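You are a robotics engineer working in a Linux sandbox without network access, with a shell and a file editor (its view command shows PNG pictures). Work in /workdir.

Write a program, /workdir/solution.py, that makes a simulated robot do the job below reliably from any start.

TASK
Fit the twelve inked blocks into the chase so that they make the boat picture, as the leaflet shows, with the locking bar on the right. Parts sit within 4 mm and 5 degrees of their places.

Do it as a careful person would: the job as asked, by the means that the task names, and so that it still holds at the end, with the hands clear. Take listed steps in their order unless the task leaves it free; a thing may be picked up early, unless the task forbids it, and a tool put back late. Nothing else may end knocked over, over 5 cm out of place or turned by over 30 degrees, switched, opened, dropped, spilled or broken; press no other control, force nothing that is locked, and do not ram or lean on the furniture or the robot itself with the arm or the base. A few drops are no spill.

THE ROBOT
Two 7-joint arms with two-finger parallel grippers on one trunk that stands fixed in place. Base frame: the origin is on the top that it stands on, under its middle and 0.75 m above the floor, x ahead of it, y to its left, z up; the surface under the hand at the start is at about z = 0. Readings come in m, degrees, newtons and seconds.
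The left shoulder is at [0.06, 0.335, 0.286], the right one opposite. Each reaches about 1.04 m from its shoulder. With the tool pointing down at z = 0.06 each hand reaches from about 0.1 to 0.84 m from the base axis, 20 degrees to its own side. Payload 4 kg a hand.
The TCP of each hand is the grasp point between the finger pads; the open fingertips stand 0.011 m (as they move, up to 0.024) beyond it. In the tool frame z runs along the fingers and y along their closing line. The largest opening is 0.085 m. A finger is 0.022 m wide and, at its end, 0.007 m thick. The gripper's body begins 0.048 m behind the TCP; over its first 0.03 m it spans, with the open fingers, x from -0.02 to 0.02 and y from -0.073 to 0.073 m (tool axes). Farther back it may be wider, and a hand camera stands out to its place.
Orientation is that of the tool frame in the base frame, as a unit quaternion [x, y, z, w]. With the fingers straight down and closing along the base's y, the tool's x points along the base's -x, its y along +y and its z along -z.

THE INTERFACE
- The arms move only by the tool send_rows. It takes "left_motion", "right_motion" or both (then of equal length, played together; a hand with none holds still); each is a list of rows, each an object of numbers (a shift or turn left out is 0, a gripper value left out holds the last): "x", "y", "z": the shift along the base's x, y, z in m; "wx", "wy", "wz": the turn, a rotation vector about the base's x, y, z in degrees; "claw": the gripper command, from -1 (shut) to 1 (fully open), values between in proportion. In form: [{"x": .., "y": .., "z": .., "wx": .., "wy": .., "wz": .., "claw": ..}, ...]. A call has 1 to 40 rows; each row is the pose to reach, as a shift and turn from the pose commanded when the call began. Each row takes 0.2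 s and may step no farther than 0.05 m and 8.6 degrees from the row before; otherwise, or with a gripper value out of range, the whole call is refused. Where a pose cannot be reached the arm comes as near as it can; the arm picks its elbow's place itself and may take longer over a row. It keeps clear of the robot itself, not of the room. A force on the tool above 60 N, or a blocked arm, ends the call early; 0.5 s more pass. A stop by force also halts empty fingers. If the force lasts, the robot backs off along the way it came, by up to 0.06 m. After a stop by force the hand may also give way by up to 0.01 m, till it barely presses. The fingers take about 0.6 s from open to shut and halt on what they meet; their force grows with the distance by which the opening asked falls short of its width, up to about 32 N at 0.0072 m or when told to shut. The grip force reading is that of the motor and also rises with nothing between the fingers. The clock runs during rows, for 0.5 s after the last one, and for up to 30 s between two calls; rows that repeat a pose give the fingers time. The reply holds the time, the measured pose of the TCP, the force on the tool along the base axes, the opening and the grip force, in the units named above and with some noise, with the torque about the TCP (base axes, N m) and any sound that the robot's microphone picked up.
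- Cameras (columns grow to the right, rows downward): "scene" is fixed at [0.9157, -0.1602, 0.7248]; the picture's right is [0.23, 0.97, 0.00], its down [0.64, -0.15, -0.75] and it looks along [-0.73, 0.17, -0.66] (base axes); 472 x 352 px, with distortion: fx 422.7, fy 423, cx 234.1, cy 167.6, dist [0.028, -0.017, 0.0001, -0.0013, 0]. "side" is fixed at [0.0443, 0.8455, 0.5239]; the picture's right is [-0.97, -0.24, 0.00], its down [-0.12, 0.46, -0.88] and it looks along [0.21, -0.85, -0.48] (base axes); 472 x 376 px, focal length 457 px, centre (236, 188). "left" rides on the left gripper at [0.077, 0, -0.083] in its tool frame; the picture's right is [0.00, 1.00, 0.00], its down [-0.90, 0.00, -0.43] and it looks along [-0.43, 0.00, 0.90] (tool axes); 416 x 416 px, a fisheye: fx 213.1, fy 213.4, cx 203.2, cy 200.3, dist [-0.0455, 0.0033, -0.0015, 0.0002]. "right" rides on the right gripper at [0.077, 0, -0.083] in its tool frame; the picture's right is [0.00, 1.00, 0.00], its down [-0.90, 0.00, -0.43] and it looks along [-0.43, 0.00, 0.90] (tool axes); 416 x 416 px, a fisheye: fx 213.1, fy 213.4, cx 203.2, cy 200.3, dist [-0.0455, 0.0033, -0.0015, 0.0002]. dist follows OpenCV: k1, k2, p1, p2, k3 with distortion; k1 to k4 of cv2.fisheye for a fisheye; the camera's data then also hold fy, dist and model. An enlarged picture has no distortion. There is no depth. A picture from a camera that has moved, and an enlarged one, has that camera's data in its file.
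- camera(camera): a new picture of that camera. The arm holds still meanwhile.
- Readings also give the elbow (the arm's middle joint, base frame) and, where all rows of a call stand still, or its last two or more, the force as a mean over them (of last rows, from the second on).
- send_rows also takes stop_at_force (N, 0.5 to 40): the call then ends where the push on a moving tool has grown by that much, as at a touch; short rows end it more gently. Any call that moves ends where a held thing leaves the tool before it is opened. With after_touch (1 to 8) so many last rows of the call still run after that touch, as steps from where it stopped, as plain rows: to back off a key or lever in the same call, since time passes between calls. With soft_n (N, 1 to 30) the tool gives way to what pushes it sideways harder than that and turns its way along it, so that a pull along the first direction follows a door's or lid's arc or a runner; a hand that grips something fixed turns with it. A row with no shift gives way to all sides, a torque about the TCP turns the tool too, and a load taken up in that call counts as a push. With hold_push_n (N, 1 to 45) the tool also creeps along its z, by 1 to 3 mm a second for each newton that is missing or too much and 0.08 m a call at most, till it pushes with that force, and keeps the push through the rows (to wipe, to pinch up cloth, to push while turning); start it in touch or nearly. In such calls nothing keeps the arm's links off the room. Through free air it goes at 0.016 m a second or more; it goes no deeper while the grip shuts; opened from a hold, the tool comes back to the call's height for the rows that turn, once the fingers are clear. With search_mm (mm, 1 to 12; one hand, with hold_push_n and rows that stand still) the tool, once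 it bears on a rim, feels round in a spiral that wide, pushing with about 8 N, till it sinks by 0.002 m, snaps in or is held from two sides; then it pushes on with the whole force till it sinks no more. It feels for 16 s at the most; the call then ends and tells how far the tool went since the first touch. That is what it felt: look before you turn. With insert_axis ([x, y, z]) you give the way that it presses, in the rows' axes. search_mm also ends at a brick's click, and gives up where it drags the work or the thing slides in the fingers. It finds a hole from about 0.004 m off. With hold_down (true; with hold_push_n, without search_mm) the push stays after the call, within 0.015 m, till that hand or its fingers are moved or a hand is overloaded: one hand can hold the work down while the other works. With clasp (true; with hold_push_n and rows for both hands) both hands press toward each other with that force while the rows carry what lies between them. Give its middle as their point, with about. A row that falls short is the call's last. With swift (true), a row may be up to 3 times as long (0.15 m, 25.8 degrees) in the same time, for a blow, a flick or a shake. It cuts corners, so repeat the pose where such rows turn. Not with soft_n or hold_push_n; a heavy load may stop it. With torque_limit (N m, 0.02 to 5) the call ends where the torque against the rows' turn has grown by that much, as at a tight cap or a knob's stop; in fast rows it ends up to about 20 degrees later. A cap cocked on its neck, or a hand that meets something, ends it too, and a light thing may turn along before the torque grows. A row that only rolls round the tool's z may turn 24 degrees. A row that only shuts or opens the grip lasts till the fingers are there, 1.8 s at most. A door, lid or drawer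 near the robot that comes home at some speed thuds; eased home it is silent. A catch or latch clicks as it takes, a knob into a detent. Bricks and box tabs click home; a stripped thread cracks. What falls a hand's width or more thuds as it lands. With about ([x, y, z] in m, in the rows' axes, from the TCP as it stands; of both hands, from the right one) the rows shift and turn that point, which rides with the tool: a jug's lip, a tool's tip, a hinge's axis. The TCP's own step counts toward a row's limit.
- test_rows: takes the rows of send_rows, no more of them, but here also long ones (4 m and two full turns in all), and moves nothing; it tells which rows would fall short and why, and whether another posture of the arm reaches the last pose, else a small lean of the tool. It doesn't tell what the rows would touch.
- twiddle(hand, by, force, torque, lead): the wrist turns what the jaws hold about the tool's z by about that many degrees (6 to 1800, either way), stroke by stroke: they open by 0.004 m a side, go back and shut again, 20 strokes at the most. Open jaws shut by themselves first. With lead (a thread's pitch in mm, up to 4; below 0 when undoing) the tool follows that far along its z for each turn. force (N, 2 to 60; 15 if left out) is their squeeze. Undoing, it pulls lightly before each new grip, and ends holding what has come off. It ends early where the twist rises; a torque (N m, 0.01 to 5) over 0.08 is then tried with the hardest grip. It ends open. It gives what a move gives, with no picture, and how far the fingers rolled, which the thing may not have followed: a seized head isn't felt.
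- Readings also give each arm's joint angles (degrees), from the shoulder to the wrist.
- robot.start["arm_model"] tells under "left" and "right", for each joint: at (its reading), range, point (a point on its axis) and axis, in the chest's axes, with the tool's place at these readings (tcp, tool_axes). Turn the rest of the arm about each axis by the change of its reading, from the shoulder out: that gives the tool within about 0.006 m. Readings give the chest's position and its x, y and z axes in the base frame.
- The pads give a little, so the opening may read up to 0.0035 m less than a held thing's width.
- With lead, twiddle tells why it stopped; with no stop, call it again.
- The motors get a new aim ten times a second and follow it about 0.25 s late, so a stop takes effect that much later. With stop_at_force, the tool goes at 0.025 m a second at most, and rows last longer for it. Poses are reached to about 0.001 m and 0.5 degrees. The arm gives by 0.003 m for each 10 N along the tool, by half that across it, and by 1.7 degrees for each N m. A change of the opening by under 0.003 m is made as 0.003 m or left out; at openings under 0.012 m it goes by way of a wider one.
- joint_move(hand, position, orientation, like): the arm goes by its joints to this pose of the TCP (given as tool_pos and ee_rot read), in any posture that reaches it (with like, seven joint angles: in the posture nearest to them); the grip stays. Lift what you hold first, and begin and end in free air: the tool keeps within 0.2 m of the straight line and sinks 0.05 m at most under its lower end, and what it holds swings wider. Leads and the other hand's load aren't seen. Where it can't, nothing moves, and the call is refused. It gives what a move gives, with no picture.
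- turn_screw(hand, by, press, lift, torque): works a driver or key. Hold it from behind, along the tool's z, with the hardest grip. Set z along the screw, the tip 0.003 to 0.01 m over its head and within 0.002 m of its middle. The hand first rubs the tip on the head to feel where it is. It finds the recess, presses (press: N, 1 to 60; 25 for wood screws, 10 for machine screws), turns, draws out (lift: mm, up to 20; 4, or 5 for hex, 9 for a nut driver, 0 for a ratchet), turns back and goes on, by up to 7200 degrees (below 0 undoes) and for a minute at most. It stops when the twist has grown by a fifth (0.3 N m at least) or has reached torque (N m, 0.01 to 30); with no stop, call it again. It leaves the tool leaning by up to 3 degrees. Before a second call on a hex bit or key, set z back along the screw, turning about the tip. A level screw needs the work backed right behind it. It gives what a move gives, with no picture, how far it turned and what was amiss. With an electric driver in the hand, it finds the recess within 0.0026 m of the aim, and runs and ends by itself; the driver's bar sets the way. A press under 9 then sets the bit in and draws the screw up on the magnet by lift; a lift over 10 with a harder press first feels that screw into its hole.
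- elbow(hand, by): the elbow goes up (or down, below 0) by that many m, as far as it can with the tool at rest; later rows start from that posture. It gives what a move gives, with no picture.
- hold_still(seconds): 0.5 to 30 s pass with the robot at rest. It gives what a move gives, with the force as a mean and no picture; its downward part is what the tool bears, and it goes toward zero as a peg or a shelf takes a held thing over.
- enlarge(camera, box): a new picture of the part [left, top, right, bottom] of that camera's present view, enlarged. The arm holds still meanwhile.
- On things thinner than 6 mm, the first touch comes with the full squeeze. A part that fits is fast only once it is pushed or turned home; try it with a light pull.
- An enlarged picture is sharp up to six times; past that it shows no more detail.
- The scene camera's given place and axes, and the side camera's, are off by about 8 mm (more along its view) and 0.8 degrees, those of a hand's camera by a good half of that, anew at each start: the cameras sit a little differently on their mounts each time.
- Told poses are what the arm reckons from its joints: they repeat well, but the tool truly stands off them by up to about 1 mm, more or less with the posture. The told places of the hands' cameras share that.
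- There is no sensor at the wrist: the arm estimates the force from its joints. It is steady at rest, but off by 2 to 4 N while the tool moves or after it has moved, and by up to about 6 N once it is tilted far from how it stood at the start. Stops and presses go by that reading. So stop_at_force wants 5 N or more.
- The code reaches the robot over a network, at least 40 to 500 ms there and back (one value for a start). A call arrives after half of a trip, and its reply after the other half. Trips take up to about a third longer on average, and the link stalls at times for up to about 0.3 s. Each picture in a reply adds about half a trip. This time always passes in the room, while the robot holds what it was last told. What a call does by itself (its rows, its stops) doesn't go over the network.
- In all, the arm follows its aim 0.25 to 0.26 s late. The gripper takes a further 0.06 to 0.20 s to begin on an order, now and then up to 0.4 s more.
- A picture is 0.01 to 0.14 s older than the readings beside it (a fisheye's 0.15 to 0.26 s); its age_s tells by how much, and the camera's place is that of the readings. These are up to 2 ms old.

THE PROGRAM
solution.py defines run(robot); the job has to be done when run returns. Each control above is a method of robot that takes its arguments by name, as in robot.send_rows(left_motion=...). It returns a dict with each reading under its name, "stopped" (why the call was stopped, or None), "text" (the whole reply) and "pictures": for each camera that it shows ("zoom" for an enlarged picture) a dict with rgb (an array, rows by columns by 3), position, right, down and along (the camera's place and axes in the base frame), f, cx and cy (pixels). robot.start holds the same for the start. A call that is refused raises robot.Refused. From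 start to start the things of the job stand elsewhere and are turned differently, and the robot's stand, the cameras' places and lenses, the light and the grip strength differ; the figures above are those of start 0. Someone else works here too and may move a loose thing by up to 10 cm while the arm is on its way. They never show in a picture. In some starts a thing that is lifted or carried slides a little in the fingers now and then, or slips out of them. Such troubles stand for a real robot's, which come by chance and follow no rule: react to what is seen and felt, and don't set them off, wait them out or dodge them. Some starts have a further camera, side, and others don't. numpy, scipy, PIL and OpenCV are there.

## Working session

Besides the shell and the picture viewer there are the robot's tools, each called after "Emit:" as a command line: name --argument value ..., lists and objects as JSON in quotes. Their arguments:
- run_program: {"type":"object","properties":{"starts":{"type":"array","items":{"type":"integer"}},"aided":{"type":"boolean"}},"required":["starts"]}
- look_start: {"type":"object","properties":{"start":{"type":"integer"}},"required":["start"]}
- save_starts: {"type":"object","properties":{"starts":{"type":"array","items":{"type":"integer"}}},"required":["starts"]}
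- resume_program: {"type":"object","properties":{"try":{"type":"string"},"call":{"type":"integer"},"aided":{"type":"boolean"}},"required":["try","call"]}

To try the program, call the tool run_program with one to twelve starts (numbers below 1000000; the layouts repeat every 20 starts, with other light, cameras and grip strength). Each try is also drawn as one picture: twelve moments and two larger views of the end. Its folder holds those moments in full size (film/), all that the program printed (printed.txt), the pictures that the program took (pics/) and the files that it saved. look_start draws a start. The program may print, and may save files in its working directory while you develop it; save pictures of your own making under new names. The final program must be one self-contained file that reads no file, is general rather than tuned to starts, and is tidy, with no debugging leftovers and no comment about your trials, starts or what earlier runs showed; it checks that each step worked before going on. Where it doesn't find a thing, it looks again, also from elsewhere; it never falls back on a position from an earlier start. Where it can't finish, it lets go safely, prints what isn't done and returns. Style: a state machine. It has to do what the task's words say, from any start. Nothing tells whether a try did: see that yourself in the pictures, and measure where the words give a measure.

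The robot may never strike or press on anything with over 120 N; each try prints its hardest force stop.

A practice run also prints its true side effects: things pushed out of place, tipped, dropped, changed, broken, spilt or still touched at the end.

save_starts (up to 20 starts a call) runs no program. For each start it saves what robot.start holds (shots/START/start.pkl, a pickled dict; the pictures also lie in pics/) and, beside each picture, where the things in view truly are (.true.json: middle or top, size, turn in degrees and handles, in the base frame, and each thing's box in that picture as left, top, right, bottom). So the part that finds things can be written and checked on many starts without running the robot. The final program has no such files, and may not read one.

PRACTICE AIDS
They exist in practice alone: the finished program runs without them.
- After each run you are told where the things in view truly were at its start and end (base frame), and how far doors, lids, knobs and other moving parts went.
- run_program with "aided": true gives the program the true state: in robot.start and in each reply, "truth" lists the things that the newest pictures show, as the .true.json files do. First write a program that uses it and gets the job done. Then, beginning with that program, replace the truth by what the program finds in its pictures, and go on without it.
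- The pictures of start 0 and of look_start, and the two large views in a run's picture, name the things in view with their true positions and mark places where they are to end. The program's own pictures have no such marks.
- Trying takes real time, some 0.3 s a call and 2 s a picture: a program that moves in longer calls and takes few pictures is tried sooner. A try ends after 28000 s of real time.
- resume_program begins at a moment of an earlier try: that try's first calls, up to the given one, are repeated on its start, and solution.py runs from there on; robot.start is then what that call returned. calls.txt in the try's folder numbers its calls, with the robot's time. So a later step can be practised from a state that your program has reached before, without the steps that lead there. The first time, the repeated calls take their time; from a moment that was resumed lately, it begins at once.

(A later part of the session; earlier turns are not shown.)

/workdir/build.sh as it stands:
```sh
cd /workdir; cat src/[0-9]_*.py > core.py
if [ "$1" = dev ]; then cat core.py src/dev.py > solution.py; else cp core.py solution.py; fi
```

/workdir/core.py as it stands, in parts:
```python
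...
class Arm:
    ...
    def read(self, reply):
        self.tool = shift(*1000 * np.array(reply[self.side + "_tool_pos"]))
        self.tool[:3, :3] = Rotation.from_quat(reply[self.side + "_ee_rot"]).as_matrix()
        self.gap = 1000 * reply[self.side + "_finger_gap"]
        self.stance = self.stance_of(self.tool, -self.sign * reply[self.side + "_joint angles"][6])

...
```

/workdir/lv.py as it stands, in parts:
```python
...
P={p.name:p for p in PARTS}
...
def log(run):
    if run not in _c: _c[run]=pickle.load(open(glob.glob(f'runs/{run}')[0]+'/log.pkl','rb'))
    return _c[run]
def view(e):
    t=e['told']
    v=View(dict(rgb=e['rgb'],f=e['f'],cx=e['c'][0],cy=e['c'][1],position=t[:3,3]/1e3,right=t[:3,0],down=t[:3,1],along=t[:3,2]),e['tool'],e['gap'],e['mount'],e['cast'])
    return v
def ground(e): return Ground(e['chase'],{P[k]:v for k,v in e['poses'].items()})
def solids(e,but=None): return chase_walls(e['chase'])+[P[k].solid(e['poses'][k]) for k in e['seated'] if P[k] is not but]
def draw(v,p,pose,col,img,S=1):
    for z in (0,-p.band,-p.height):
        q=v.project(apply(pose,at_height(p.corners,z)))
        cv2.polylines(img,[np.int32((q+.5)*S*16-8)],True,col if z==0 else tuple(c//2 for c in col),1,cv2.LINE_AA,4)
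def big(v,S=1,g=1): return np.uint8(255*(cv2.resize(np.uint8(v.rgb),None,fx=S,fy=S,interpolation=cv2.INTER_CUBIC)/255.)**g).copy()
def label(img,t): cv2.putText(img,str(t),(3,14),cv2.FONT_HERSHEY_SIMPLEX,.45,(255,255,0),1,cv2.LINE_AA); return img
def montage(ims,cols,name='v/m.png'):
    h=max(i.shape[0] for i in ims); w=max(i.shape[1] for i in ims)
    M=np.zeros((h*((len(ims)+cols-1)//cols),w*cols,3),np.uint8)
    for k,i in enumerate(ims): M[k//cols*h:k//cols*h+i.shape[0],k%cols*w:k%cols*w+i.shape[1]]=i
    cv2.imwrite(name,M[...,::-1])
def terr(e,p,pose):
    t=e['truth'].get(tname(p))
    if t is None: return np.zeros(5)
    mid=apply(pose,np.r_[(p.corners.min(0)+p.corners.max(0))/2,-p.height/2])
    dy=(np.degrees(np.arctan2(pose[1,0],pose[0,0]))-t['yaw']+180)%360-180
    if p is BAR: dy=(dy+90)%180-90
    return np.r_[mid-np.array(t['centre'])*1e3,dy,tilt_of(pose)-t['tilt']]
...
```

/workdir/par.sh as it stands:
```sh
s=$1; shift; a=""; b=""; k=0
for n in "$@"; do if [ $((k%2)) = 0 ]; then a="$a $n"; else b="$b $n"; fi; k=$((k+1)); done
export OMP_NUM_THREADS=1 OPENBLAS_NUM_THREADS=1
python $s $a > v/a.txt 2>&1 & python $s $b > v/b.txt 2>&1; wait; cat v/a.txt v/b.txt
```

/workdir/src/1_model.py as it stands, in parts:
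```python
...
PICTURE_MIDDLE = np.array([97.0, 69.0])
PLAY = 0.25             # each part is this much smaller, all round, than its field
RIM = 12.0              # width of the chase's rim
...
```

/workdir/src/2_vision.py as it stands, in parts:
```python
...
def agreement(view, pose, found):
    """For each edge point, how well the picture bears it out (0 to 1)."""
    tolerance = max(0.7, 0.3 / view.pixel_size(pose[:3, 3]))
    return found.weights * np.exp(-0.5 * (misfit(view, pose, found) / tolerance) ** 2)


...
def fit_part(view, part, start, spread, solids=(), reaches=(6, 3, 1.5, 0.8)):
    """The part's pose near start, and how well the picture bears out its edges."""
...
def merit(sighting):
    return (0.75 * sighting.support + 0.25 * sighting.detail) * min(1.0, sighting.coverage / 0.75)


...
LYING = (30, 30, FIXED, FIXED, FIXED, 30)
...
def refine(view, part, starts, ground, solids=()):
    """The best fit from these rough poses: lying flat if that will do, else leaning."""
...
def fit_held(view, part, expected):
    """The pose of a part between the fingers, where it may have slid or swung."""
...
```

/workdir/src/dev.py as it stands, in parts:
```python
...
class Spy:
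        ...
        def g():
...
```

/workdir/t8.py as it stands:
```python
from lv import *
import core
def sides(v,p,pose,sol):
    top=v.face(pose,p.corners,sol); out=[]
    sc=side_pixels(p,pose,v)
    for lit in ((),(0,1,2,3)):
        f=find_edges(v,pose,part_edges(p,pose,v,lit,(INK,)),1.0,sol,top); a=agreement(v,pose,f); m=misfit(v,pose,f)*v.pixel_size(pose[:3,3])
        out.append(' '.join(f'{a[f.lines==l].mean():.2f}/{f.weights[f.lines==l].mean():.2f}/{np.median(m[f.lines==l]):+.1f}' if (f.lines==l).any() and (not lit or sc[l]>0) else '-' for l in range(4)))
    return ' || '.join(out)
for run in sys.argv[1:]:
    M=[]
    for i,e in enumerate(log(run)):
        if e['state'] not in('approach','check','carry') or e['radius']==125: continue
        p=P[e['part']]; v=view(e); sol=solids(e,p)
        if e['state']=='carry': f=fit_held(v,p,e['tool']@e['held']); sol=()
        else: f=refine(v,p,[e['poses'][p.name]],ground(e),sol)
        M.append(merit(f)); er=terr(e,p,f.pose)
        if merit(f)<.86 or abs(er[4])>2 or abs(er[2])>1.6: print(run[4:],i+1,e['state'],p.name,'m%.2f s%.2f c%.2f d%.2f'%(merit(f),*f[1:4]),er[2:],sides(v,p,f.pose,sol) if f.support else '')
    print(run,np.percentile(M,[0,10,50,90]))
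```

```bash
cd /workdir && python - <<'E'
import re
def sub(f,a,b,n=1):
    s=open(f).read(); assert s.count(a)>=1,(f,a); open(f,'w').write(s.replace(a,b) if n==0 else s.replace(a,b,n))
sub('src/1_model.py','PLAY = 0.25             #','PLAY = 0.4              #')
sub('src/2_vision.py','tolerance = max(0.7, 0.3 / view','tolerance = max(0.8, 0.4 / view')
E
sh build.sh dev; sh par.sh t8.py 007_start0 007_start3 007_start1 007_start2 | cut -c1-210
```

```text
start0 12 approach sea m0.82 s0.80 c1.00 d0.88 [0.23 0.37 0.  ] 0.98/1.00/-0.1 0.90/1.00/-0.2 0.41/1.00/-0.6 0.87/1.00/-0.2 || - - - 0.00/0.00/+0.1
start0 13 carry sea m0.90 s0.88 c1.00 d0.94 [ 1.75 -0.69  0.77] 0.66/0.83/+0.0 0.98/1.00/-0.1 0.92/1.00/+0.2 0.59/0.59/+0.0 || - - - 1.00/1.00/-0.0
start0 15 check sea m0.63 s0.64 c1.00 d0.63 [ 0.23 -0.27  0.  ] 1.00/1.00/-0.0 0.30/1.00/-0.6 0.18/1.00/-0.7 0.99/1.00/-0.1 || - - - 0.54/1.00/+0.4
start0 16 approach hull m0.76 s0.75 c1.00 d0.79 [ 0.01 -1.18  0.  ] 0.40/1.00/-0.5 0.59/1.00/-0.4 0.96/0.97/-0.1 0.99/1.00/+0.0 || - - - 0.98/1.00/-0.1
start0 17 carry hull m0.88 s0.87 c0.90 d0.93 [ 1.93 -1.67  0.72] 0.69/0.72/+0.0 0.99/1.00/-0.0 0.85/0.92/-0.0 0.89/1.00/+0.2 || - - - 0.99/1.00/-0.1
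start0 19 check hull m0.73 s0.75 c1.00 d0.66 [ 0.01 -1.33  0.  ] 0.36/1.00/-0.5 0.59/1.00/+0.4 1.00/1.00/-0.0 0.05/1.00/-1.0 || - - - 0.99/1.00/+0.0
start0 23 check wake m0.84 s0.84 c1.00 d0.86 [ 0.01 -1.43  0.  ] 0.95/1.00/-0.1 0.95/1.00/-0.1 0.66/1.00/-0.4 0.76/1.00/-0.3 || - 0.00/0.00/+0.0 - -
start0 24 approach headland m0.98 s0.99 c1.00 d0.98 [ 1.71 -1.94  0.9 ] 0.98/1.00/-0.1 0.99/1.00/-0.0 0.98/1.00/-0.0 0.99/1.00/+0.1 || - 0.00/0.00/+0.0 - -
start0 28 check headland m0.64 s0.64 c1.00 d0.64 [ 0.23 -0.37  0.  ] 0.27/1.00/-0.6 0.26/1.00/-0.7 1.00/1.00/-0.0 0.99/1.00/-0.1 || - - - 0.56/1.00/+0.4
start0 29 approach jib m0.14 s0.09 c1.00 d0.26 [0.01 0.69 0.  ] 0.00/0.00/+0.1 0.04/0.04/-0.4 0.42/0.50/+0.1 0.00/0.01/+0.1 || - 0.03/0.04/-0.4 - -
start0 46 approach jib m0.79 s0.75 c1.00 d0.89 [ 0.01 -1.78  0.  ] 0.99/1.00/-0.1 0.76/1.00/-0.3 0.39/1.00/-0.5 0.78/1.00/-0.3 || - 0.76/1.00/-0.3 - -
start0 49 check jib m0.78 s0.75 c1.00 d0.88 [ 0.01 -1.36  0.  ] 0.98/1.00/-0.1 0.77/1.00/-0.3 0.41/1.00/-0.5 0.75/1.00/-0.3 || - 0.77/1.00/-0.3 - -
start0 50 approach sail m0.72 s0.72 c1.00 d0.73 [ 0.23 -0.06  0.  ] 0.98/1.00/-0.1 0.69/1.00/-0.4 0.08/1.00/-0.9 0.35/0.92/-0.5 || - - - 0.99/1.00/-0.0
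start0 51 carry sail m0.87 s0.86 c1.00 d0.92 [ 1.75 -0.64  0.6 ] 0.58/0.66/+0.2 0.97/1.00/-0.0 0.90/1.00/+0.2 1.00/1.00/+0.0 || - - - 0.99/1.00/-0.0
start0 53 check sail m0.73 s0.77 c0.74 d0.67 [ 0.23 -0.28  0.  ] 1.00/1.00/-0.0 1.00/1.00/-0.0 0.16/1.00/-0.8 0.13/1.00/-0.8 || - - - -
start0 54 approach hill m0.80 s0.80 c1.00 d0.81 [ 0.23 -0.32  0.  ] 0.40/1.00/-0.6 0.80/0.93/-0.2 0.98/1.00/-0.1 0.20/0.55/-0.6 || - - - 0.97/1.00/-0.1
start0 57 check hill m0.90 s0.92 c0.94 d0.83 [3.24 1.38 6.37] 0.69/1.00/-0.2 1.00/1.00/+0.0 1.00/1.00/-0.0 0.00/0.00/-0.2 || - - - 0.98/1.00/+0.0
start0 65 approach dawn sky m0.81 s0.80 c1.00 d0.85 [0.23 0.29 0.  ] 0.67/1.00/-0.4 0.75/1.00/-0.3 0.77/1.00/-0.3 0.99/1.00/-0.0 || - - - 0.91/1.00/-0.2
start0 66 approach dawn sky m0.78 s0.77 c1.00 d0.80 [ 0.23 -0.63  0.  ] 0.16/1.00/-0.8 0.86/1.00/-0.2 0.99/1.00/-0.0 0.62/1.00/-0.4 || - - - 0.98/1.00/-0.1
start0 69 check dawn sky m0.72 s0.77 c0.73 d0.68 [0.23 0.22 0.  ] 0.21/1.00/-0.7 1.00/1.00/-0.0 1.00/1.00/-0.0 0.37/1.00/-0.6 || - - - -
start0 73 check topsail m0.76 s0.79 c0.69 d0.92 [ 0.23 -0.49  0.  ] 0.99/1.00/-0.0 0.99/1.00/-0.1 0.03/1.00/-1.0 0.04/1.00/-1.0 || - - - -
start0 77 check gull m0.81 s0.79 c1.00 d0.87 [ 0.01 -1.52  0.  ] 0.36/1.00/-0.6 0.99/1.00/-0.0 0.98/1.00/-0.1 0.74/1.00/-0.3 || - 0.00/0.00/-0.1 - -
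start0 78 approach sun m0.82 s0.80 c1.00 d0.87 [ 0.01 -1.56  0.  ] 0.36/1.00/-0.6 0.98/1.00/-0.1 0.98/1.00/-0.1 0.83/1.00/-0.2 || - 0.00/0.00/-0.1 - -
start0 82 approach locking bar m0.98 s0.98 c1.00 d0.98 [ 4.22 -1.18  4.8 ] 0.92/1.00/+0.1 0.99/1.00/-0.0 0.99/1.00/+0.0 0.98/1.00/-0.1 || - - 0.00/0.00/-0.1 0.98/1.00/-0.0
start0 84 carry locking bar m0.81 s0.81 c0.84 d0.80 [ 1.99 -1.26  1.24] - 0.80/1.00/+0.0 1.00/1.00/+0.0 0.73/0.95/+0.0 || - - 1.00/1.00/-0.0 -
007_start0 [0.14 0.73 0.88 0.95]
start1 12 approach sea m0.77 s0.75 c1.00 d0.84 [-0.03  0.59  0.  ] 0.99/1.00/-0.0 0.66/1.00/-0.4 0.28/1.00/-0.6 0.98/1.00/-0.1 || - - - 0.00/0.00/+0.0
start1 15 check sea m0.73 s0.72 c1.00 d0.77 [-0.03 -0.01  0.  ] 1.00/1.00/-0.0 0.62/1.00/-0.4 0.35/1.00/-0.6 0.85/1.00/-0.2 || - - - 0.60/0.65/+0.2
start1 16 approach hull m0.67 s0.64 c1.00 d0.76 [ 0.11 -6.46  0.  ] 0.26/1.00/-0.7 0.97/1.00/-0.1 0.98/0.99/-0.0 0.23/1.00/-0.7 || - 1.00/1.00/+0.0 - -
start1 18 approach hull m0.67 s0.64 c1.00 d0.76 [ 0.11 -6.42  0.  ] 0.27/1.00/-0.6 0.97/1.00/-0.1 0.99/0.99/-0.0 0.24/1.00/-0.7 || - 1.00/1.00/+0.0 - -
start1 19 carry hull m0.45 s0.46 c0.68 d0.62 [ 8.45 -1.2  18.62] 0.17/0.38/+0.3 0.58/1.00/-0.0 0.87/0.89/-0.0 0.07/0.57/+1.0 || - - - -
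start1 20 approach hull m0.69 s0.66 c1.00 d0.78 [ 0.11 -5.91  0.  ] 0.35/1.00/-0.6 1.00/1.00/-0.0 0.97/0.97/-0.0 0.23/1.00/-0.7 || - 0.83/0.83/+0.0 - -
start1 21 carry hull m0.57 s0.55 c0.75 d0.63 [ 6.08 -3.28 11.12] 0.27/0.51/-0.0 0.55/1.00/-0.0 0.81/0.81/-0.0 0.57/0.74/+0.2 || - 0.43/1.00/+0.3 - -
start1 22 approach hull m0.71 s0.75 c1.00 d0.59 [ 0.11 -6.49  0.  ] 0.22/1.00/-0.7 0.00/0.00/+0.9 1.00/1.00/+0.0 0.79/1.00/+0.3 || - 0.99/1.00/+0.1 - -
start1 23 carry hull m0.53 s0.59 c0.67 d0.63 [ 7.36 -1.79 17.48] 0.22/0.43/+0.1 0.52/1.00/-0.2 0.86/0.87/-0.0 0.99/1.00/-0.1 || - 0.54/1.00/-0.1 - -
start1 24 approach hull m0.70 s0.73 c1.00 d0.60 [ 0.11 -6.28  0.  ] 0.31/1.00/-0.6 0.00/0.02/+0.6 0.98/0.98/-0.0 0.58/1.00/+0.4 || - 0.99/1.00/+0.0 - -
start1 27 approach hull m0.69 s0.72 c1.00 d0.60 [ 0.11 -5.89  0.  ] 0.28/1.00/-0.6 0.00/0.02/+0.7 0.98/0.98/-0.0 0.56/1.00/+0.4 || - 0.99/1.00/+0.0 - -
start1 28 carry hull m0.55 s0.55 c0.71 d0.66 [ 6.29 -2.55 12.81] 0.32/0.52/+0.0 0.48/0.94/-0.3 0.85/0.86/-0.0 0.49/0.82/-0.0 || - 0.53/1.00/-0.0 - -
start1 29 approach hull m0.71 s0.68 c1.00 d0.79 [ 0.11 -5.92  0.  ] 0.39/1.00/-0.5 1.00/1.00/-0.0 0.97/0.97/-0.0 0.29/1.00/-0.6 || - 0.99/0.99/+0.0 - -
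start1 30 carry hull m0.45 s0.43 c0.89 d0.51 [ 0.09 -1.68  3.75] 0.23/0.33/+0.4 0.53/1.00/-0.1 0.17/0.42/+0.2 0.91/0.93/+0.0 || - 0.30/0.53/+0.0 - -
start1 31 approach hull m0.70 s0.73 c1.00 d0.58 [ 0.11 -6.32  0.  ] 0.30/1.00/-0.6 0.00/0.00/+0.8 0.99/0.99/-0.0 0.63/1.00/+0.4 || - 0.99/1.00/+0.0 - -
start1 32 carry hull m0.55 s0.56 c0.71 d0.61 [ 6.   -2.32 12.84] 0.27/0.50/+0.0 0.50/1.00/+0.2 0.88/0.89/-0.0 0.55/0.73/+0.3 || - 0.38/1.00/+0.2 - -
start1 33 approach hull m0.70 s0.74 c1.00 d0.58 [ 0.11 -6.5   0.  ] 0.25/1.00/-0.7 0.00/0.03/+0.6 0.99/0.99/+0.0 0.74/1.00/+0.3 || - 0.99/1.00/+0.1 - -
007_start1 [0.45 0.51 0.69 0.74]
start3 12 approach sea m0.74 s0.71 c1.00 d0.82 [-0.19  0.12  0.  ] 1.00/1.00/-0.0 0.61/1.00/-0.4 0.21/1.00/-0.7 0.97/1.00/-0.1 || - - - 0.00/0.00/+0.0
start3 14 approach sea m0.79 s0.77 c1.00 d0.85 [-0.19 -0.25  0.  ] 0.98/1.00/-0.1 0.58/1.00/-0.4 0.55/1.00/-0.4 0.94/1.00/-0.1 || - - - 0.00/0.00/+0.1
start3 17 check sea m0.76 s0.74 c1.00 d0.80 [-0.19  0.11  0.  ] 0.99/1.00/-0.0 0.75/1.00/-0.3 0.32/1.00/-0.6 0.83/1.00/-0.2 || - - - 0.97/1.00/+0.1
start3 18 approach hull m0.70 s0.67 c1.00 d0.78 [0.21 0.14 0.  ] 0.30/1.00/-0.6 1.00/1.00/+0.0 1.00/1.00/-0.0 0.34/1.00/-0.6 || - 0.00/0.00/-0.0 - -
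start3 19 carry hull m0.89 s0.88 c1.00 d0.93 [ 2.27 -0.19 -0.6 ] 0.83/1.00/-0.0 1.00/1.00/-0.0 0.77/0.79/-0.0 1.00/1.00/+0.0 || - 0.99/1.00/+0.0 - -
start3 21 check hull m0.77 s0.80 c1.00 d0.69 [0.21 0.13 0.  ] 0.23/1.00/-0.7 0.00/0.04/+0.5 1.00/1.00/-0.0 1.00/1.00/+0.0 || - 1.00/1.00/+0.0 - -
start3 22 approach wake m0.85 s0.85 c1.00 d0.84 [ 0.21 -0.35  0.  ] 0.98/1.00/-0.1 0.63/1.00/-0.4 0.44/1.00/-0.5 0.95/1.00/-0.1 || - 1.00/1.00/+0.0 - -
start3 26 approach headland m0.78 s0.75 c1.00 d0.85 [ 0.21 -0.1   0.  ] 0.39/1.00/-0.6 0.96/1.00/-0.1 0.98/1.00/-0.1 0.61/1.00/-0.4 || - 0.95/0.98/+0.1 - -
start3 30 approach jib m0.75 s0.71 c1.00 d0.86 [ 0.21 -0.06  0.  ] 0.99/1.00/-0.0 0.85/1.00/-0.2 0.22/1.00/-0.7 0.67/1.00/-0.4 || - 0.85/1.00/-0.2 - -
start3 33 check jib m0.73 s0.69 c1.00 d0.85 [0.21 0.52 0.  ] 0.99/1.00/-0.0 0.83/1.00/-0.2 0.28/1.00/-0.6 0.58/1.00/-0.4 || - 0.83/1.00/-0.2 - -
start3 34 approach sail m0.77 s0.76 c1.00 d0.80 [-0.19  0.07  0.  ] 0.98/1.00/-0.1 0.76/1.00/-0.3 0.20/1.00/-0.7 0.61/1.00/-0.4 || - - - 0.99/1.00/-0.0
start3 37 check sail m0.83 s0.86 c0.74 d0.80 [-0.19 -0.21  0.  ] 0.99/1.00/-0.0 1.00/1.00/-0.0 0.49/1.00/-0.5 0.53/1.00/-0.4 || - - - -
start3 38 approach hill m0.72 s0.70 c1.00 d0.78 [-0.19 -0.11  0.  ] 0.22/1.00/-0.7 0.51/1.00/-0.5 1.00/1.00/-0.0 0.72/1.00/-0.3 || - - - 1.00/1.00/+0.0
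start3 41 check hill m0.86 s0.91 c0.74 d0.75 [-0.19  0.15  0.  ] 0.76/1.00/-0.3 1.00/1.00/-0.0 0.97/1.00/-0.1 0.27/1.00/-0.6 || - - - -
start3 42 approach cloud m0.78 s0.76 c1.00 d0.86 [0.21 0.1  0.  ] 0.23/1.00/-0.7 0.82/1.00/-0.2 1.00/1.00/-0.0 0.86/1.00/-0.2 || - 0.27/0.29/+0.1 - -
start3 47 approach dawn sky m0.75 s0.73 c1.00 d0.83 [-0.19 -0.58  0.  ] 0.24/1.00/-0.7 0.80/1.00/-0.3 0.99/1.00/-0.1 0.80/1.00/-0.3 || - - - 1.00/1.00/-0.0
start3 54 check topsail m0.76 s0.72 c1.00 d0.86 [0.21 0.23 0.  ] 0.95/1.00/-0.1 0.99/1.00/-0.0 0.25/1.00/-0.7 0.49/1.00/-0.5 || - 0.00/0.00/-0.0 - -
start3 65 carry locking bar m0.84 s0.85 c0.92 d0.82 [ 2.51 -0.19 -4.04] - 0.71/1.00/-0.0 0.03/0.03/+0.2 0.93/0.99/-0.0 || - - 1.00/1.00/-0.0 -
start3 66 approach locking bar m0.82 s0.81 c1.00 d0.87 [0.21 0.5  0.  ] 0.29/1.00/-0.6 0.87/1.00/-0.2 0.98/1.00/+0.1 0.90/1.00/-0.2 || - - 0.99/1.00/-0.0 -
start3 72 carry locking bar m0.83 s0.83 c0.85 d0.84 [ 2.42  0.33 -0.21] - 0.65/1.00/-0.1 0.97/1.00/+0.0 0.92/0.98/-0.0 || - - 0.02/0.25/+0.0 -
007_start3 [0.7  0.75 0.88 0.93]
start2 12 approach sea m0.85 s0.84 c1.00 d0.90 [-0.16 -0.29  0.  ] 0.96/1.00/-0.1 0.91/1.00/-0.2 0.51/1.00/-0.5 0.91/1.00/-0.2 || - - - 0.00/0.00/+0.0
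start2 15 check sea m0.76 s0.75 c1.00 d0.81 [-0.16  0.01  0.  ] 0.99/1.00/-0.0 0.78/1.00/-0.3 0.33/1.00/-0.6 0.81/1.00/-0.3 || - - - 0.54/0.55/+0.1
start2 16 approach hull m0.36 s0.30 c1.00 d0.54 [-12.26   9.69   0.  ] 0.40/0.43/-0.0 0.06/0.07/-0.4 0.00/0.00/-0.1 0.87/0.87/+0.0 || - 0.00/0.00/-0.2 - -
start2 17 approach hull m0.67 s0.69 c1.00 d0.61 [-0.16 -0.22  0.  ] 0.46/0.81/-0.4 0.00/0.00/+1.1 0.93/0.96/-0.1 0.00/0.00/+0.1 || 0.72/1.00/-0.2 - - 1.00/1.00/+0.0
start2 18 approach hull m0.59 s0.54 c1.00 d0.73 [-12.26   9.73   0.  ] 0.00/0.00/+0.2 0.98/1.00/+0.1 1.00/1.00/+0.0 0.05/0.18/+0.1 || - 0.97/1.00/-0.1 - -
start2 19 approach hull m0.68 s0.69 c1.00 d0.63 [-0.16 -0.24  0.  ] 0.41/0.86/-0.4 0.00/0.00/-0.6 0.91/0.95/-0.1 0.00/0.00/-0.3 || 0.74/1.00/-0.3 - - 1.00/1.00/-0.0
start2 20 approach hull m0.82 s0.84 c1.00 d0.75 [4.07 8.65 5.96] 0.37/0.71/+0.4 0.06/0.07/-0.0 1.00/1.00/+0.0 0.98/1.00/-0.0 || - 0.96/1.00/+0.0 - -
start2 21 approach hull m0.59 s0.59 c1.00 d0.59 [-0.16 -0.18  0.  ] 0.25/0.81/-0.6 0.02/0.73/+1.0 0.95/0.97/-0.0 0.00/0.00/+0.1 || 0.56/1.00/-0.4 - - 1.00/1.00/+0.0
start2 22 approach hull m0.82 s0.83 c1.00 d0.76 [5.12 8.56 6.85] 0.27/0.57/+0.3 0.05/0.05/+0.3 1.00/1.00/-0.0 0.98/1.00/-0.0 || - 0.93/1.00/+0.1 - -
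start2 23 approach hull m0.65 s0.68 c1.00 d0.58 [-0.16 -0.23  0.  ] 0.36/0.86/-0.5 0.00/0.20/+1.1 0.94/0.96/-0.0 0.00/0.00/+0.3 || 0.65/1.00/-0.4 - - 0.99/1.00/+0.0
start2 24 approach hull m0.82 s0.84 c1.00 d0.78 [5.01 8.53 6.74] 0.28/0.57/+0.3 0.00/0.05/-0.1 1.00/1.00/+0.0 0.97/1.00/-0.0 || - 0.94/1.00/+0.1 - -
007_start2 [0.36 0.59 0.72 0.85]
```

```bash
cd /workdir && sed -i 's/^PLAY = 0.4 /PLAY = 0.1 /' src/1_model.py; sh build.sh dev; sh par.sh t8.py 007_start0 007_start3 | cut -c1-190
```

```text
start0 26 carry headland m0.85 s0.84 c1.00 d0.91 [ 0.16 -0.36  0.38] 0.53/0.75/+0.3 0.98/1.00/-0.0 0.82/0.99/+0.0 0.19/0.21/+0.1 || - - - 1.00/1.00/-0.0
start0 29 approach jib m0.12 s0.09 c1.00 d0.24 [ 0.01 -0.38  0.  ] 0.00/0.00/+0.2 0.05/0.07/-0.3 0.37/0.50/-0.2 0.00/0.01/-0.1 || - 0.05/0.07/-0.2 - -
start0 62 carry cloud m0.95 s0.96 c0.96 d0.94 [-1.61 -0.97  1.11] 0.92/1.00/+0.1 0.96/0.98/-0.1 0.94/1.00/+0.1 1.00/1.00/-0.0 || - 0.92/1.00/+0.2 - -
start0 84 carry locking bar m0.82 s0.82 c0.84 d0.82 [-2.92 -1.3   1.51] - 0.82/1.00/+0.0 1.00/1.00/+0.0 0.74/0.92/+0.0 || - - 1.00/1.00/-0.0 -
start0 86 check locking bar m0.90 s0.89 c1.00 d0.95 [-0.38 -1.6  19.7 ] 0.40/1.00/-0.3 0.98/1.00/+0.0 0.96/1.00/+0.0 0.97/1.00/+0.0 || - - - -
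start0 88 check locking bar m0.99 s0.98 c0.82 d0.99 [ 0.06 -0.56  4.65] 0.98/1.00/-0.0 0.99/1.00/-0.0 0.94/1.00/-0.0 0.99/1.00/-0.0 || - - - -
start0 90 check locking bar m0.99 s0.98 c0.96 d0.99 [ 0.24 -0.75  4.58] 0.98/1.00/-0.0 0.99/1.00/+0.0 0.94/1.00/-0.0 1.00/1.00/+0.0 || - - - -
start0 92 check locking bar m0.99 s0.99 c1.00 d0.99 [-0.17 -1.1   4.3 ] 0.98/1.00/-0.0 0.99/1.00/-0.0 0.95/1.00/-0.0 1.00/1.00/+0.0 || - - - -
007_start0 [0.12 0.89 0.96 0.98]
start3 35 carry sail m0.90 s0.92 c1.00 d0.86 [-1.66 -0.55  0.86] 0.83/1.00/+0.0 0.99/1.00/-0.0 0.86/1.00/+0.1 0.77/0.93/-0.1 || - - - 0.98/1.00/+0.1
start3 65 carry locking bar m0.88 s0.88 c0.84 d0.86 [ 0.12 -0.06 -4.47] - 0.82/1.00/+0.1 0.00/0.00/+0.5 0.92/0.99/-0.0 || - - 0.95/1.00/-0.0 -
start3 70 approach locking bar m0.92 s0.95 c1.00 d0.84 [ 0.64 -0.38  8.13] 0.74/1.00/-0.0 0.99/1.00/+0.0 0.93/1.00/-0.0 1.00/1.00/-0.0 || - 0.00/0.00/-0.1 0.49/0.50/+0.0 -
start3 74 check locking bar m0.92 s0.90 c1.00 d0.96 [-1.31  0.18 16.89] 0.46/1.00/-0.3 0.98/1.00/-0.0 1.00/1.00/-0.0 0.97/1.00/+0.0 || - - - -
start3 76 check locking bar m0.98 s0.98 c1.00 d0.99 [ 0.41 -0.55  5.07] 0.96/1.00/-0.0 0.99/1.00/+0.0 0.95/1.00/-0.0 1.00/1.00/+0.0 || - - - -
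007_start3 [0.88 0.9  0.96 0.98]
```

```bash
cd /workdir && sed -i 's/^PLAY = 0.1 /PLAY = 0.15/' src/1_model.py; sh build.sh dev; cat > t10.py <<'E'
from lv import *
ims=[]
for a in sys.argv[1:]:
    run,n=a.split(':'); e=log(run)[int(n)-1]; v=view(e); p=P[e['part']]; sol=solids(e,p)
    S=1; img=big(v,S,.7)
    if e['state']=='carry': f=fit_held(v,p,e['tool']@e['held']); g=fit_part(v,p,e['tool']@e['held'],(2,2,.3,.5,.5,2))
    else:
        f=refine(v,p,[e['poses'][p.name]],ground(e),sol); g=fit_part(v,p,e['poses'][p.name],LYING,sol)
    print(a,'best %.2f'%merit(f),terr(e,p,f.pose),'flat %.2f'%merit(g),g[1:],terr(e,p,g.pose))
    raw=img.copy(); draw(v,p,g.pose,(0,255,0),img,S); ims+=[label(raw,a),img]
montage(ims,4 if len(ims)>4 else 2)
E
python t10.py 007_start0:86 007_start0:88 007_start0:84 007_start3:65
```

```text
007_start0:86 best 0.91 [-0.58  2.93 -0.31 -1.6  18.63] flat 0.74 (np.float64(0.7348076497042958), 1.0, np.float64(0.7611214190744778)) [-0.51 -0.16  0.01 -1.    0.  ]
007_start0:88 best 0.99 [ 1.1  -1.4   0.21 -0.37  4.02] flat 0.87 (np.float64(0.8764525895416344), 1.0, np.float64(0.8408507960124889)) [ 0.78 -0.55  0.01 -0.85  0.  ]
007_start0:84 best 0.82 [-0.79 -0.23 -2.15 -1.29  1.5 ] flat 0.76 (np.float64(0.7660849839456194), 0.8061224489795918, np.float64(0.7225087447495533)) [-0.4  -0.33  1.05 -1.24  0.3 ]
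007_start3:65 best 0.88 [-1.17 -0.32  0.6  -0.08 -4.52] flat 0.87 (np.float64(0.8717856238563779), 0.8469387755102041, np.float64(0.8484853779583733)) [-1.24 -0.26 -0.08 -0.12 -4.64]
```

View /workdir/v/m.png

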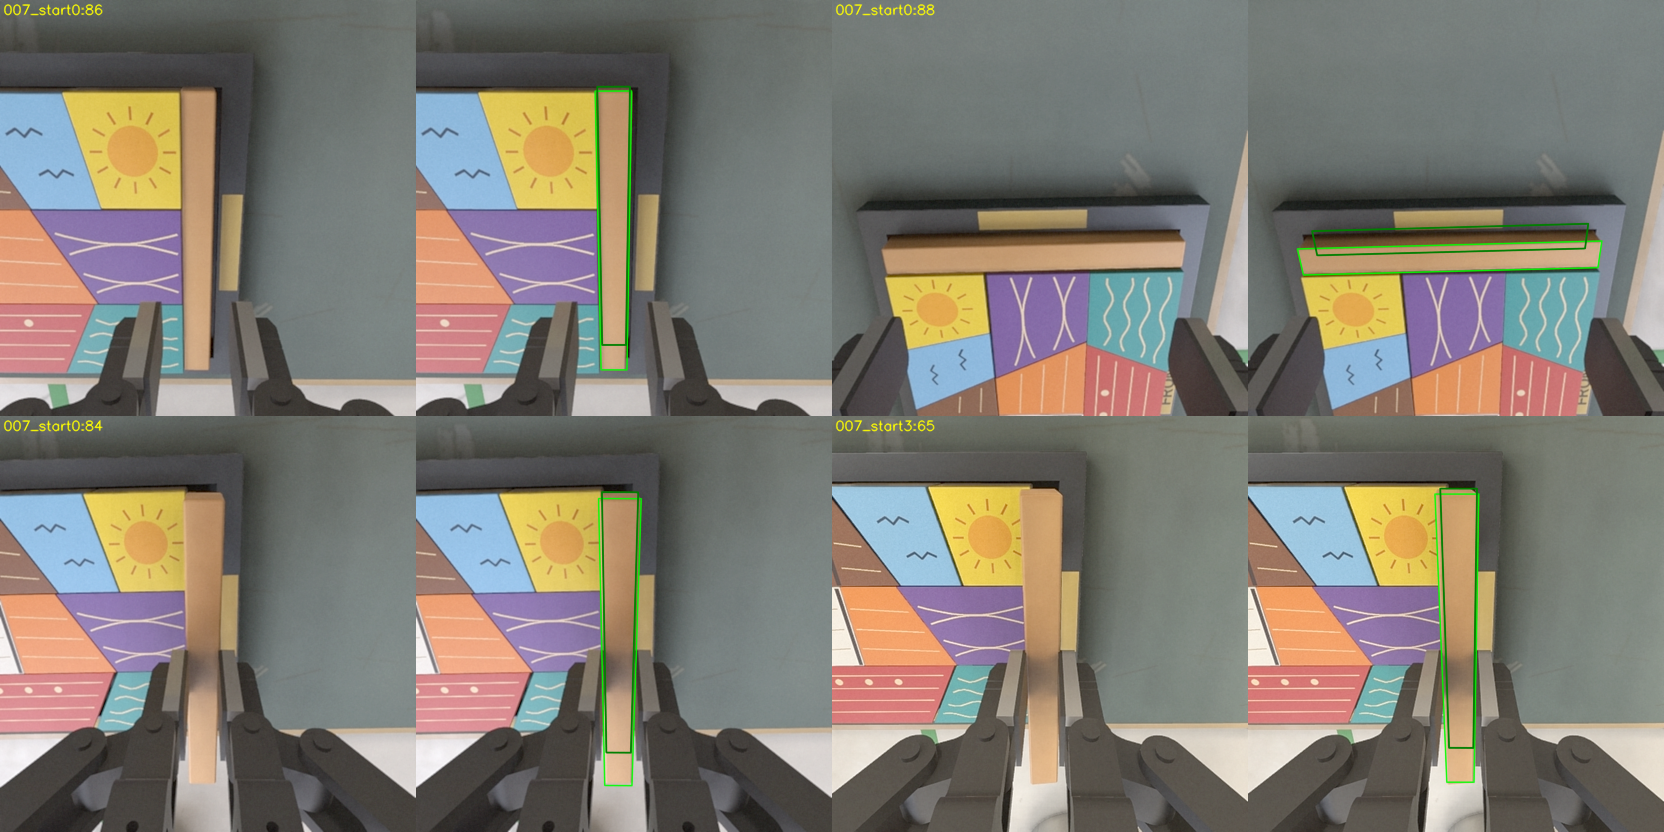

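```bash
cd /workdir && python - <<'E'
from lv import *
for n in (64,65,66,71,72):
    e=log('007_start3')[n-1]; t=e['truth']['locking bar']; print(n,e['state'],e['t'],t['centre'],t['yaw'],t['tilt'],t['foot_top_z'],e['tool'][:3,3])
E
grep -v lag runs/007_start3/printed.txt | grep -A30 -m1 "plan \[locking" | cut -c1-170; grep -h -B2 -A3 "slipped\|left the tool" runs/007_start[03]/printed.txt | grep -v lag | cut -c1-170
```

```text
64 approach 443.9 [0.426, 0.063, 0.022] 8.0 0 [0.012, 0.032] [425.   64.2  80.4]
65 carry 453.6 [0.274, 0.031, 0.067] 90.0 5 [0.056, 0.078] [273.6  31.3  96.1]
66 approach 464.4 [0.289, -0.089, 0.022] 89.0 0 [0.012, 0.032] [288.9 -89.1  80.3]
71 approach 505.2 [0.289, -0.09, 0.022] 90.0 0 [0.012, 0.032] [288.5 -88.5  80.2]
72 carry 513.7 [0.275, 0.031, 0.066] 90.0 1 [0.056, 0.076] [274.2  31.5  94.9]
  436 #62 l plan [locking bar] -> LOCATE 
  440 #63 l locate [locking bar] -> CHOOSE merit 0.93 tilt 0 err [-1.   1.2  0.3  0.2  0. ]
  440 #63 l plan [locking bar] -> APPROACH seating True grasp [425.   64.2  51.4   0.    0.   98.2] tw -46 goal tw 54 roll 0 w 13.5
  444 #64 l approach [locking bar] -> GRASP merit 0.97 tilt 0 err [-2.   1.6  0.2  0.2  0. ]
  450 #64 l grasp [locking bar] -> CARRY 
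locking bar: hangs badly in the fingers
  454 #65 l carry [locking bar] -> SET_DOWN depth 10.0 vs plan [ 0.7  0.8  4.2 -4.   0.1  0.4] err [-0.2 -0.5  4.1  0.2 -1.3] chase [273.6 121.3 -90. ]
      STOP stopped in row 10 (left hand): the force on the tool changed by as much as was asked; the commanded pose now lies on the row's line, as far along as t
  463 #65 l set_down [locking bar] -> CHOOSE 
  463 #65 l plan [locking bar] -> APPROACH seating True grasp [288.9 -89.1  55.1   0.    0.1 180.1] tw 61 goal tw 54 roll 0 w 13.5
  464 #66 l approach [locking bar] -> GRASP merit 0.93 tilt 0 err [-0.5  0.5  0.4  0.6  0. ]
  470 #66 l grasp [locking bar] -> CARRY 
      STOP stopped in row 7 (left hand): the held thing left the tool; the commanded pose is now the measured one
locking bar: the left arm was stopped: stopped in row 7 (left hand): the held thing left the tool; the commanded pose is now the measured one
  475 #66 l recover [locking bar] -> LOCATE 
  478 #67 l locate [locking bar] -> CHOOSE merit 0.96 tilt 0 err [ 0.1  0.6  0.3 -0.2  0. ]
locking bar: no grip found
  478 #67 l plan [locking bar] -> LOCATE 
  481 #68 l locate [locking bar] -> CHOOSE merit 0.90 tilt 0 err [ 0.1  0.6  0.3 -0.2  0. ]
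locking bar: no grip found
  481 #68 l plan [locking bar] -> LOCATE 
  484 #69 l locate [locking bar] -> CHOOSE merit 0.90 tilt 0 err [-0.   0.5  0.3 -0.2  0. ]
  484 #69 l plan [locking bar] -> APPROACH seating False grasp [279.2 -13.9  44.3  18.    0.6 181.8] tw 59 goal tw 61 roll 18 w 13.5
  489 #70 l approach [locking bar] -> GRASP merit 0.86 tilt 0 err [-0.8  0.   0.2 -0.3  0. ]
  496 #70 l grasp [locking bar] -> SET_DOWN 
  504 #70 l set_down [locking bar] -> CHOOSE 
  504 #70 l plan [locking bar] -> APPROACH seating True grasp [288.3 -88.7  51.6  -0.2  -0.1 180.2] tw 62 goal tw 54 roll 0 w 13.5
  505 #71 l approach [locking bar] -> GRASP merit 0.99 tilt 0 err [-0.5  0.7  0.2  0.3  0. ]
  511 #71 l grasp [locking bar] -> CARRY 
  514 #73 l carry [locking bar] -> SEAT depth 4.4 vs plan [ 0.4 -0.9 -0.9  1.3  0.1 -0.1] err [-1.4 -0.  -1.2  0.2  0.4] chase [273.1 120.3 -89.9]
  526 #73 l seat [locking bar] -> CHECK 
  421 #59 l grasp [cloud] -> CARRY 
      STOP stopped in row 8 (left hand): the held thing left the tool; the commanded pose is now the measured one
cloud: the left arm was stopped: stopped in row 8 (left hand): the held thing left the tool; the commanded pose is now the measured one
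  427 #59 l recover [cloud] -> LOCATE 
  430 #60 l locate [cloud] -> CHOOSE merit 0.95 tilt 0 err [ 0.6 -0.3  0.1 -1.3  0. ]
  430 #60 l plan [cloud] -> APPROACH seating True grasp [322.7 213.6  50.8   0.    0.   86.7] tw -69 goal tw -50 roll 0 w 45.5
--
   86 #12 r grasp [sea] -> CARRY 
      STOP stopped in row 20 (right hand): the held thing left the tool; the commanded pose is now the measured one
sea: the right arm was stopped: stopped in row 20 (right hand): the held thing left the tool; the commanded pose is now the measured one
   93 #12 r recover [sea] -> LOCATE 
   96 #13 r locate [sea] -> CHOOSE merit 1.00 tilt 4 err [ 0.5  0.3  5.7 -0.1  4.5]
   96 #13 r plan [sea] -> APPROACH seating True grasp [ 253.    51.4   61.    -0.6   -4.4 -182.1] tw -65 goal tw 18 roll 0 w 43.5
--
  470 #66 l grasp [locking bar] -> CARRY 
      STOP stopped in row 7 (left hand): the held thing left the tool; the commanded pose is now the measured one
locking bar: the left arm was stopped: stopped in row 7 (left hand): the held thing left the tool; the commanded pose is now the measured one
  475 #66 l recover [locking bar] -> LOCATE 
  478 #67 l locate [locking bar] -> CHOOSE merit 0.96 tilt 0 err [ 0.1  0.6  0.3 -0.2  0. ]
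locking bar: no grip found
```

```bash
cd /workdir && python - <<'E'
from lv import *
for r in '0123':
    L=log('007_start'+r); print({(tuple(e['truth']['printing chase']['centre']),e['truth']['printing chase']['yaw']) for e in L})
print([(k,t['centre'],t['size']) for k,t in L[-1]['truth'].items() if 'block' not in k])
E
tail -5 runs/007_start0/printed.txt | cut -c1-600
```

```text
{((0.275, 0.02, 0.019), -90.0), ((0.274, 0.02, 0.019), -90.0)}
{((0.275, 0.02, 0.019), -90.0)}
{((0.225, -0.03, 0.019), -90.0)}
{((0.275, 0.12, 0.019), -90.0)}
     sun 0.79 [-2.1  0.   0.2 -0.  -0.   0.5]
     locking bar 0.79 [-1.2 -0.4 -0.  -0.  -0.  -0.1]
All parts are in the chase.
  705 #96 l finish [None] -> DONE 
real 916Traceback (most recent call last):
  File "<stdin>", line 4, in <module>
KeyError: 'size'
```

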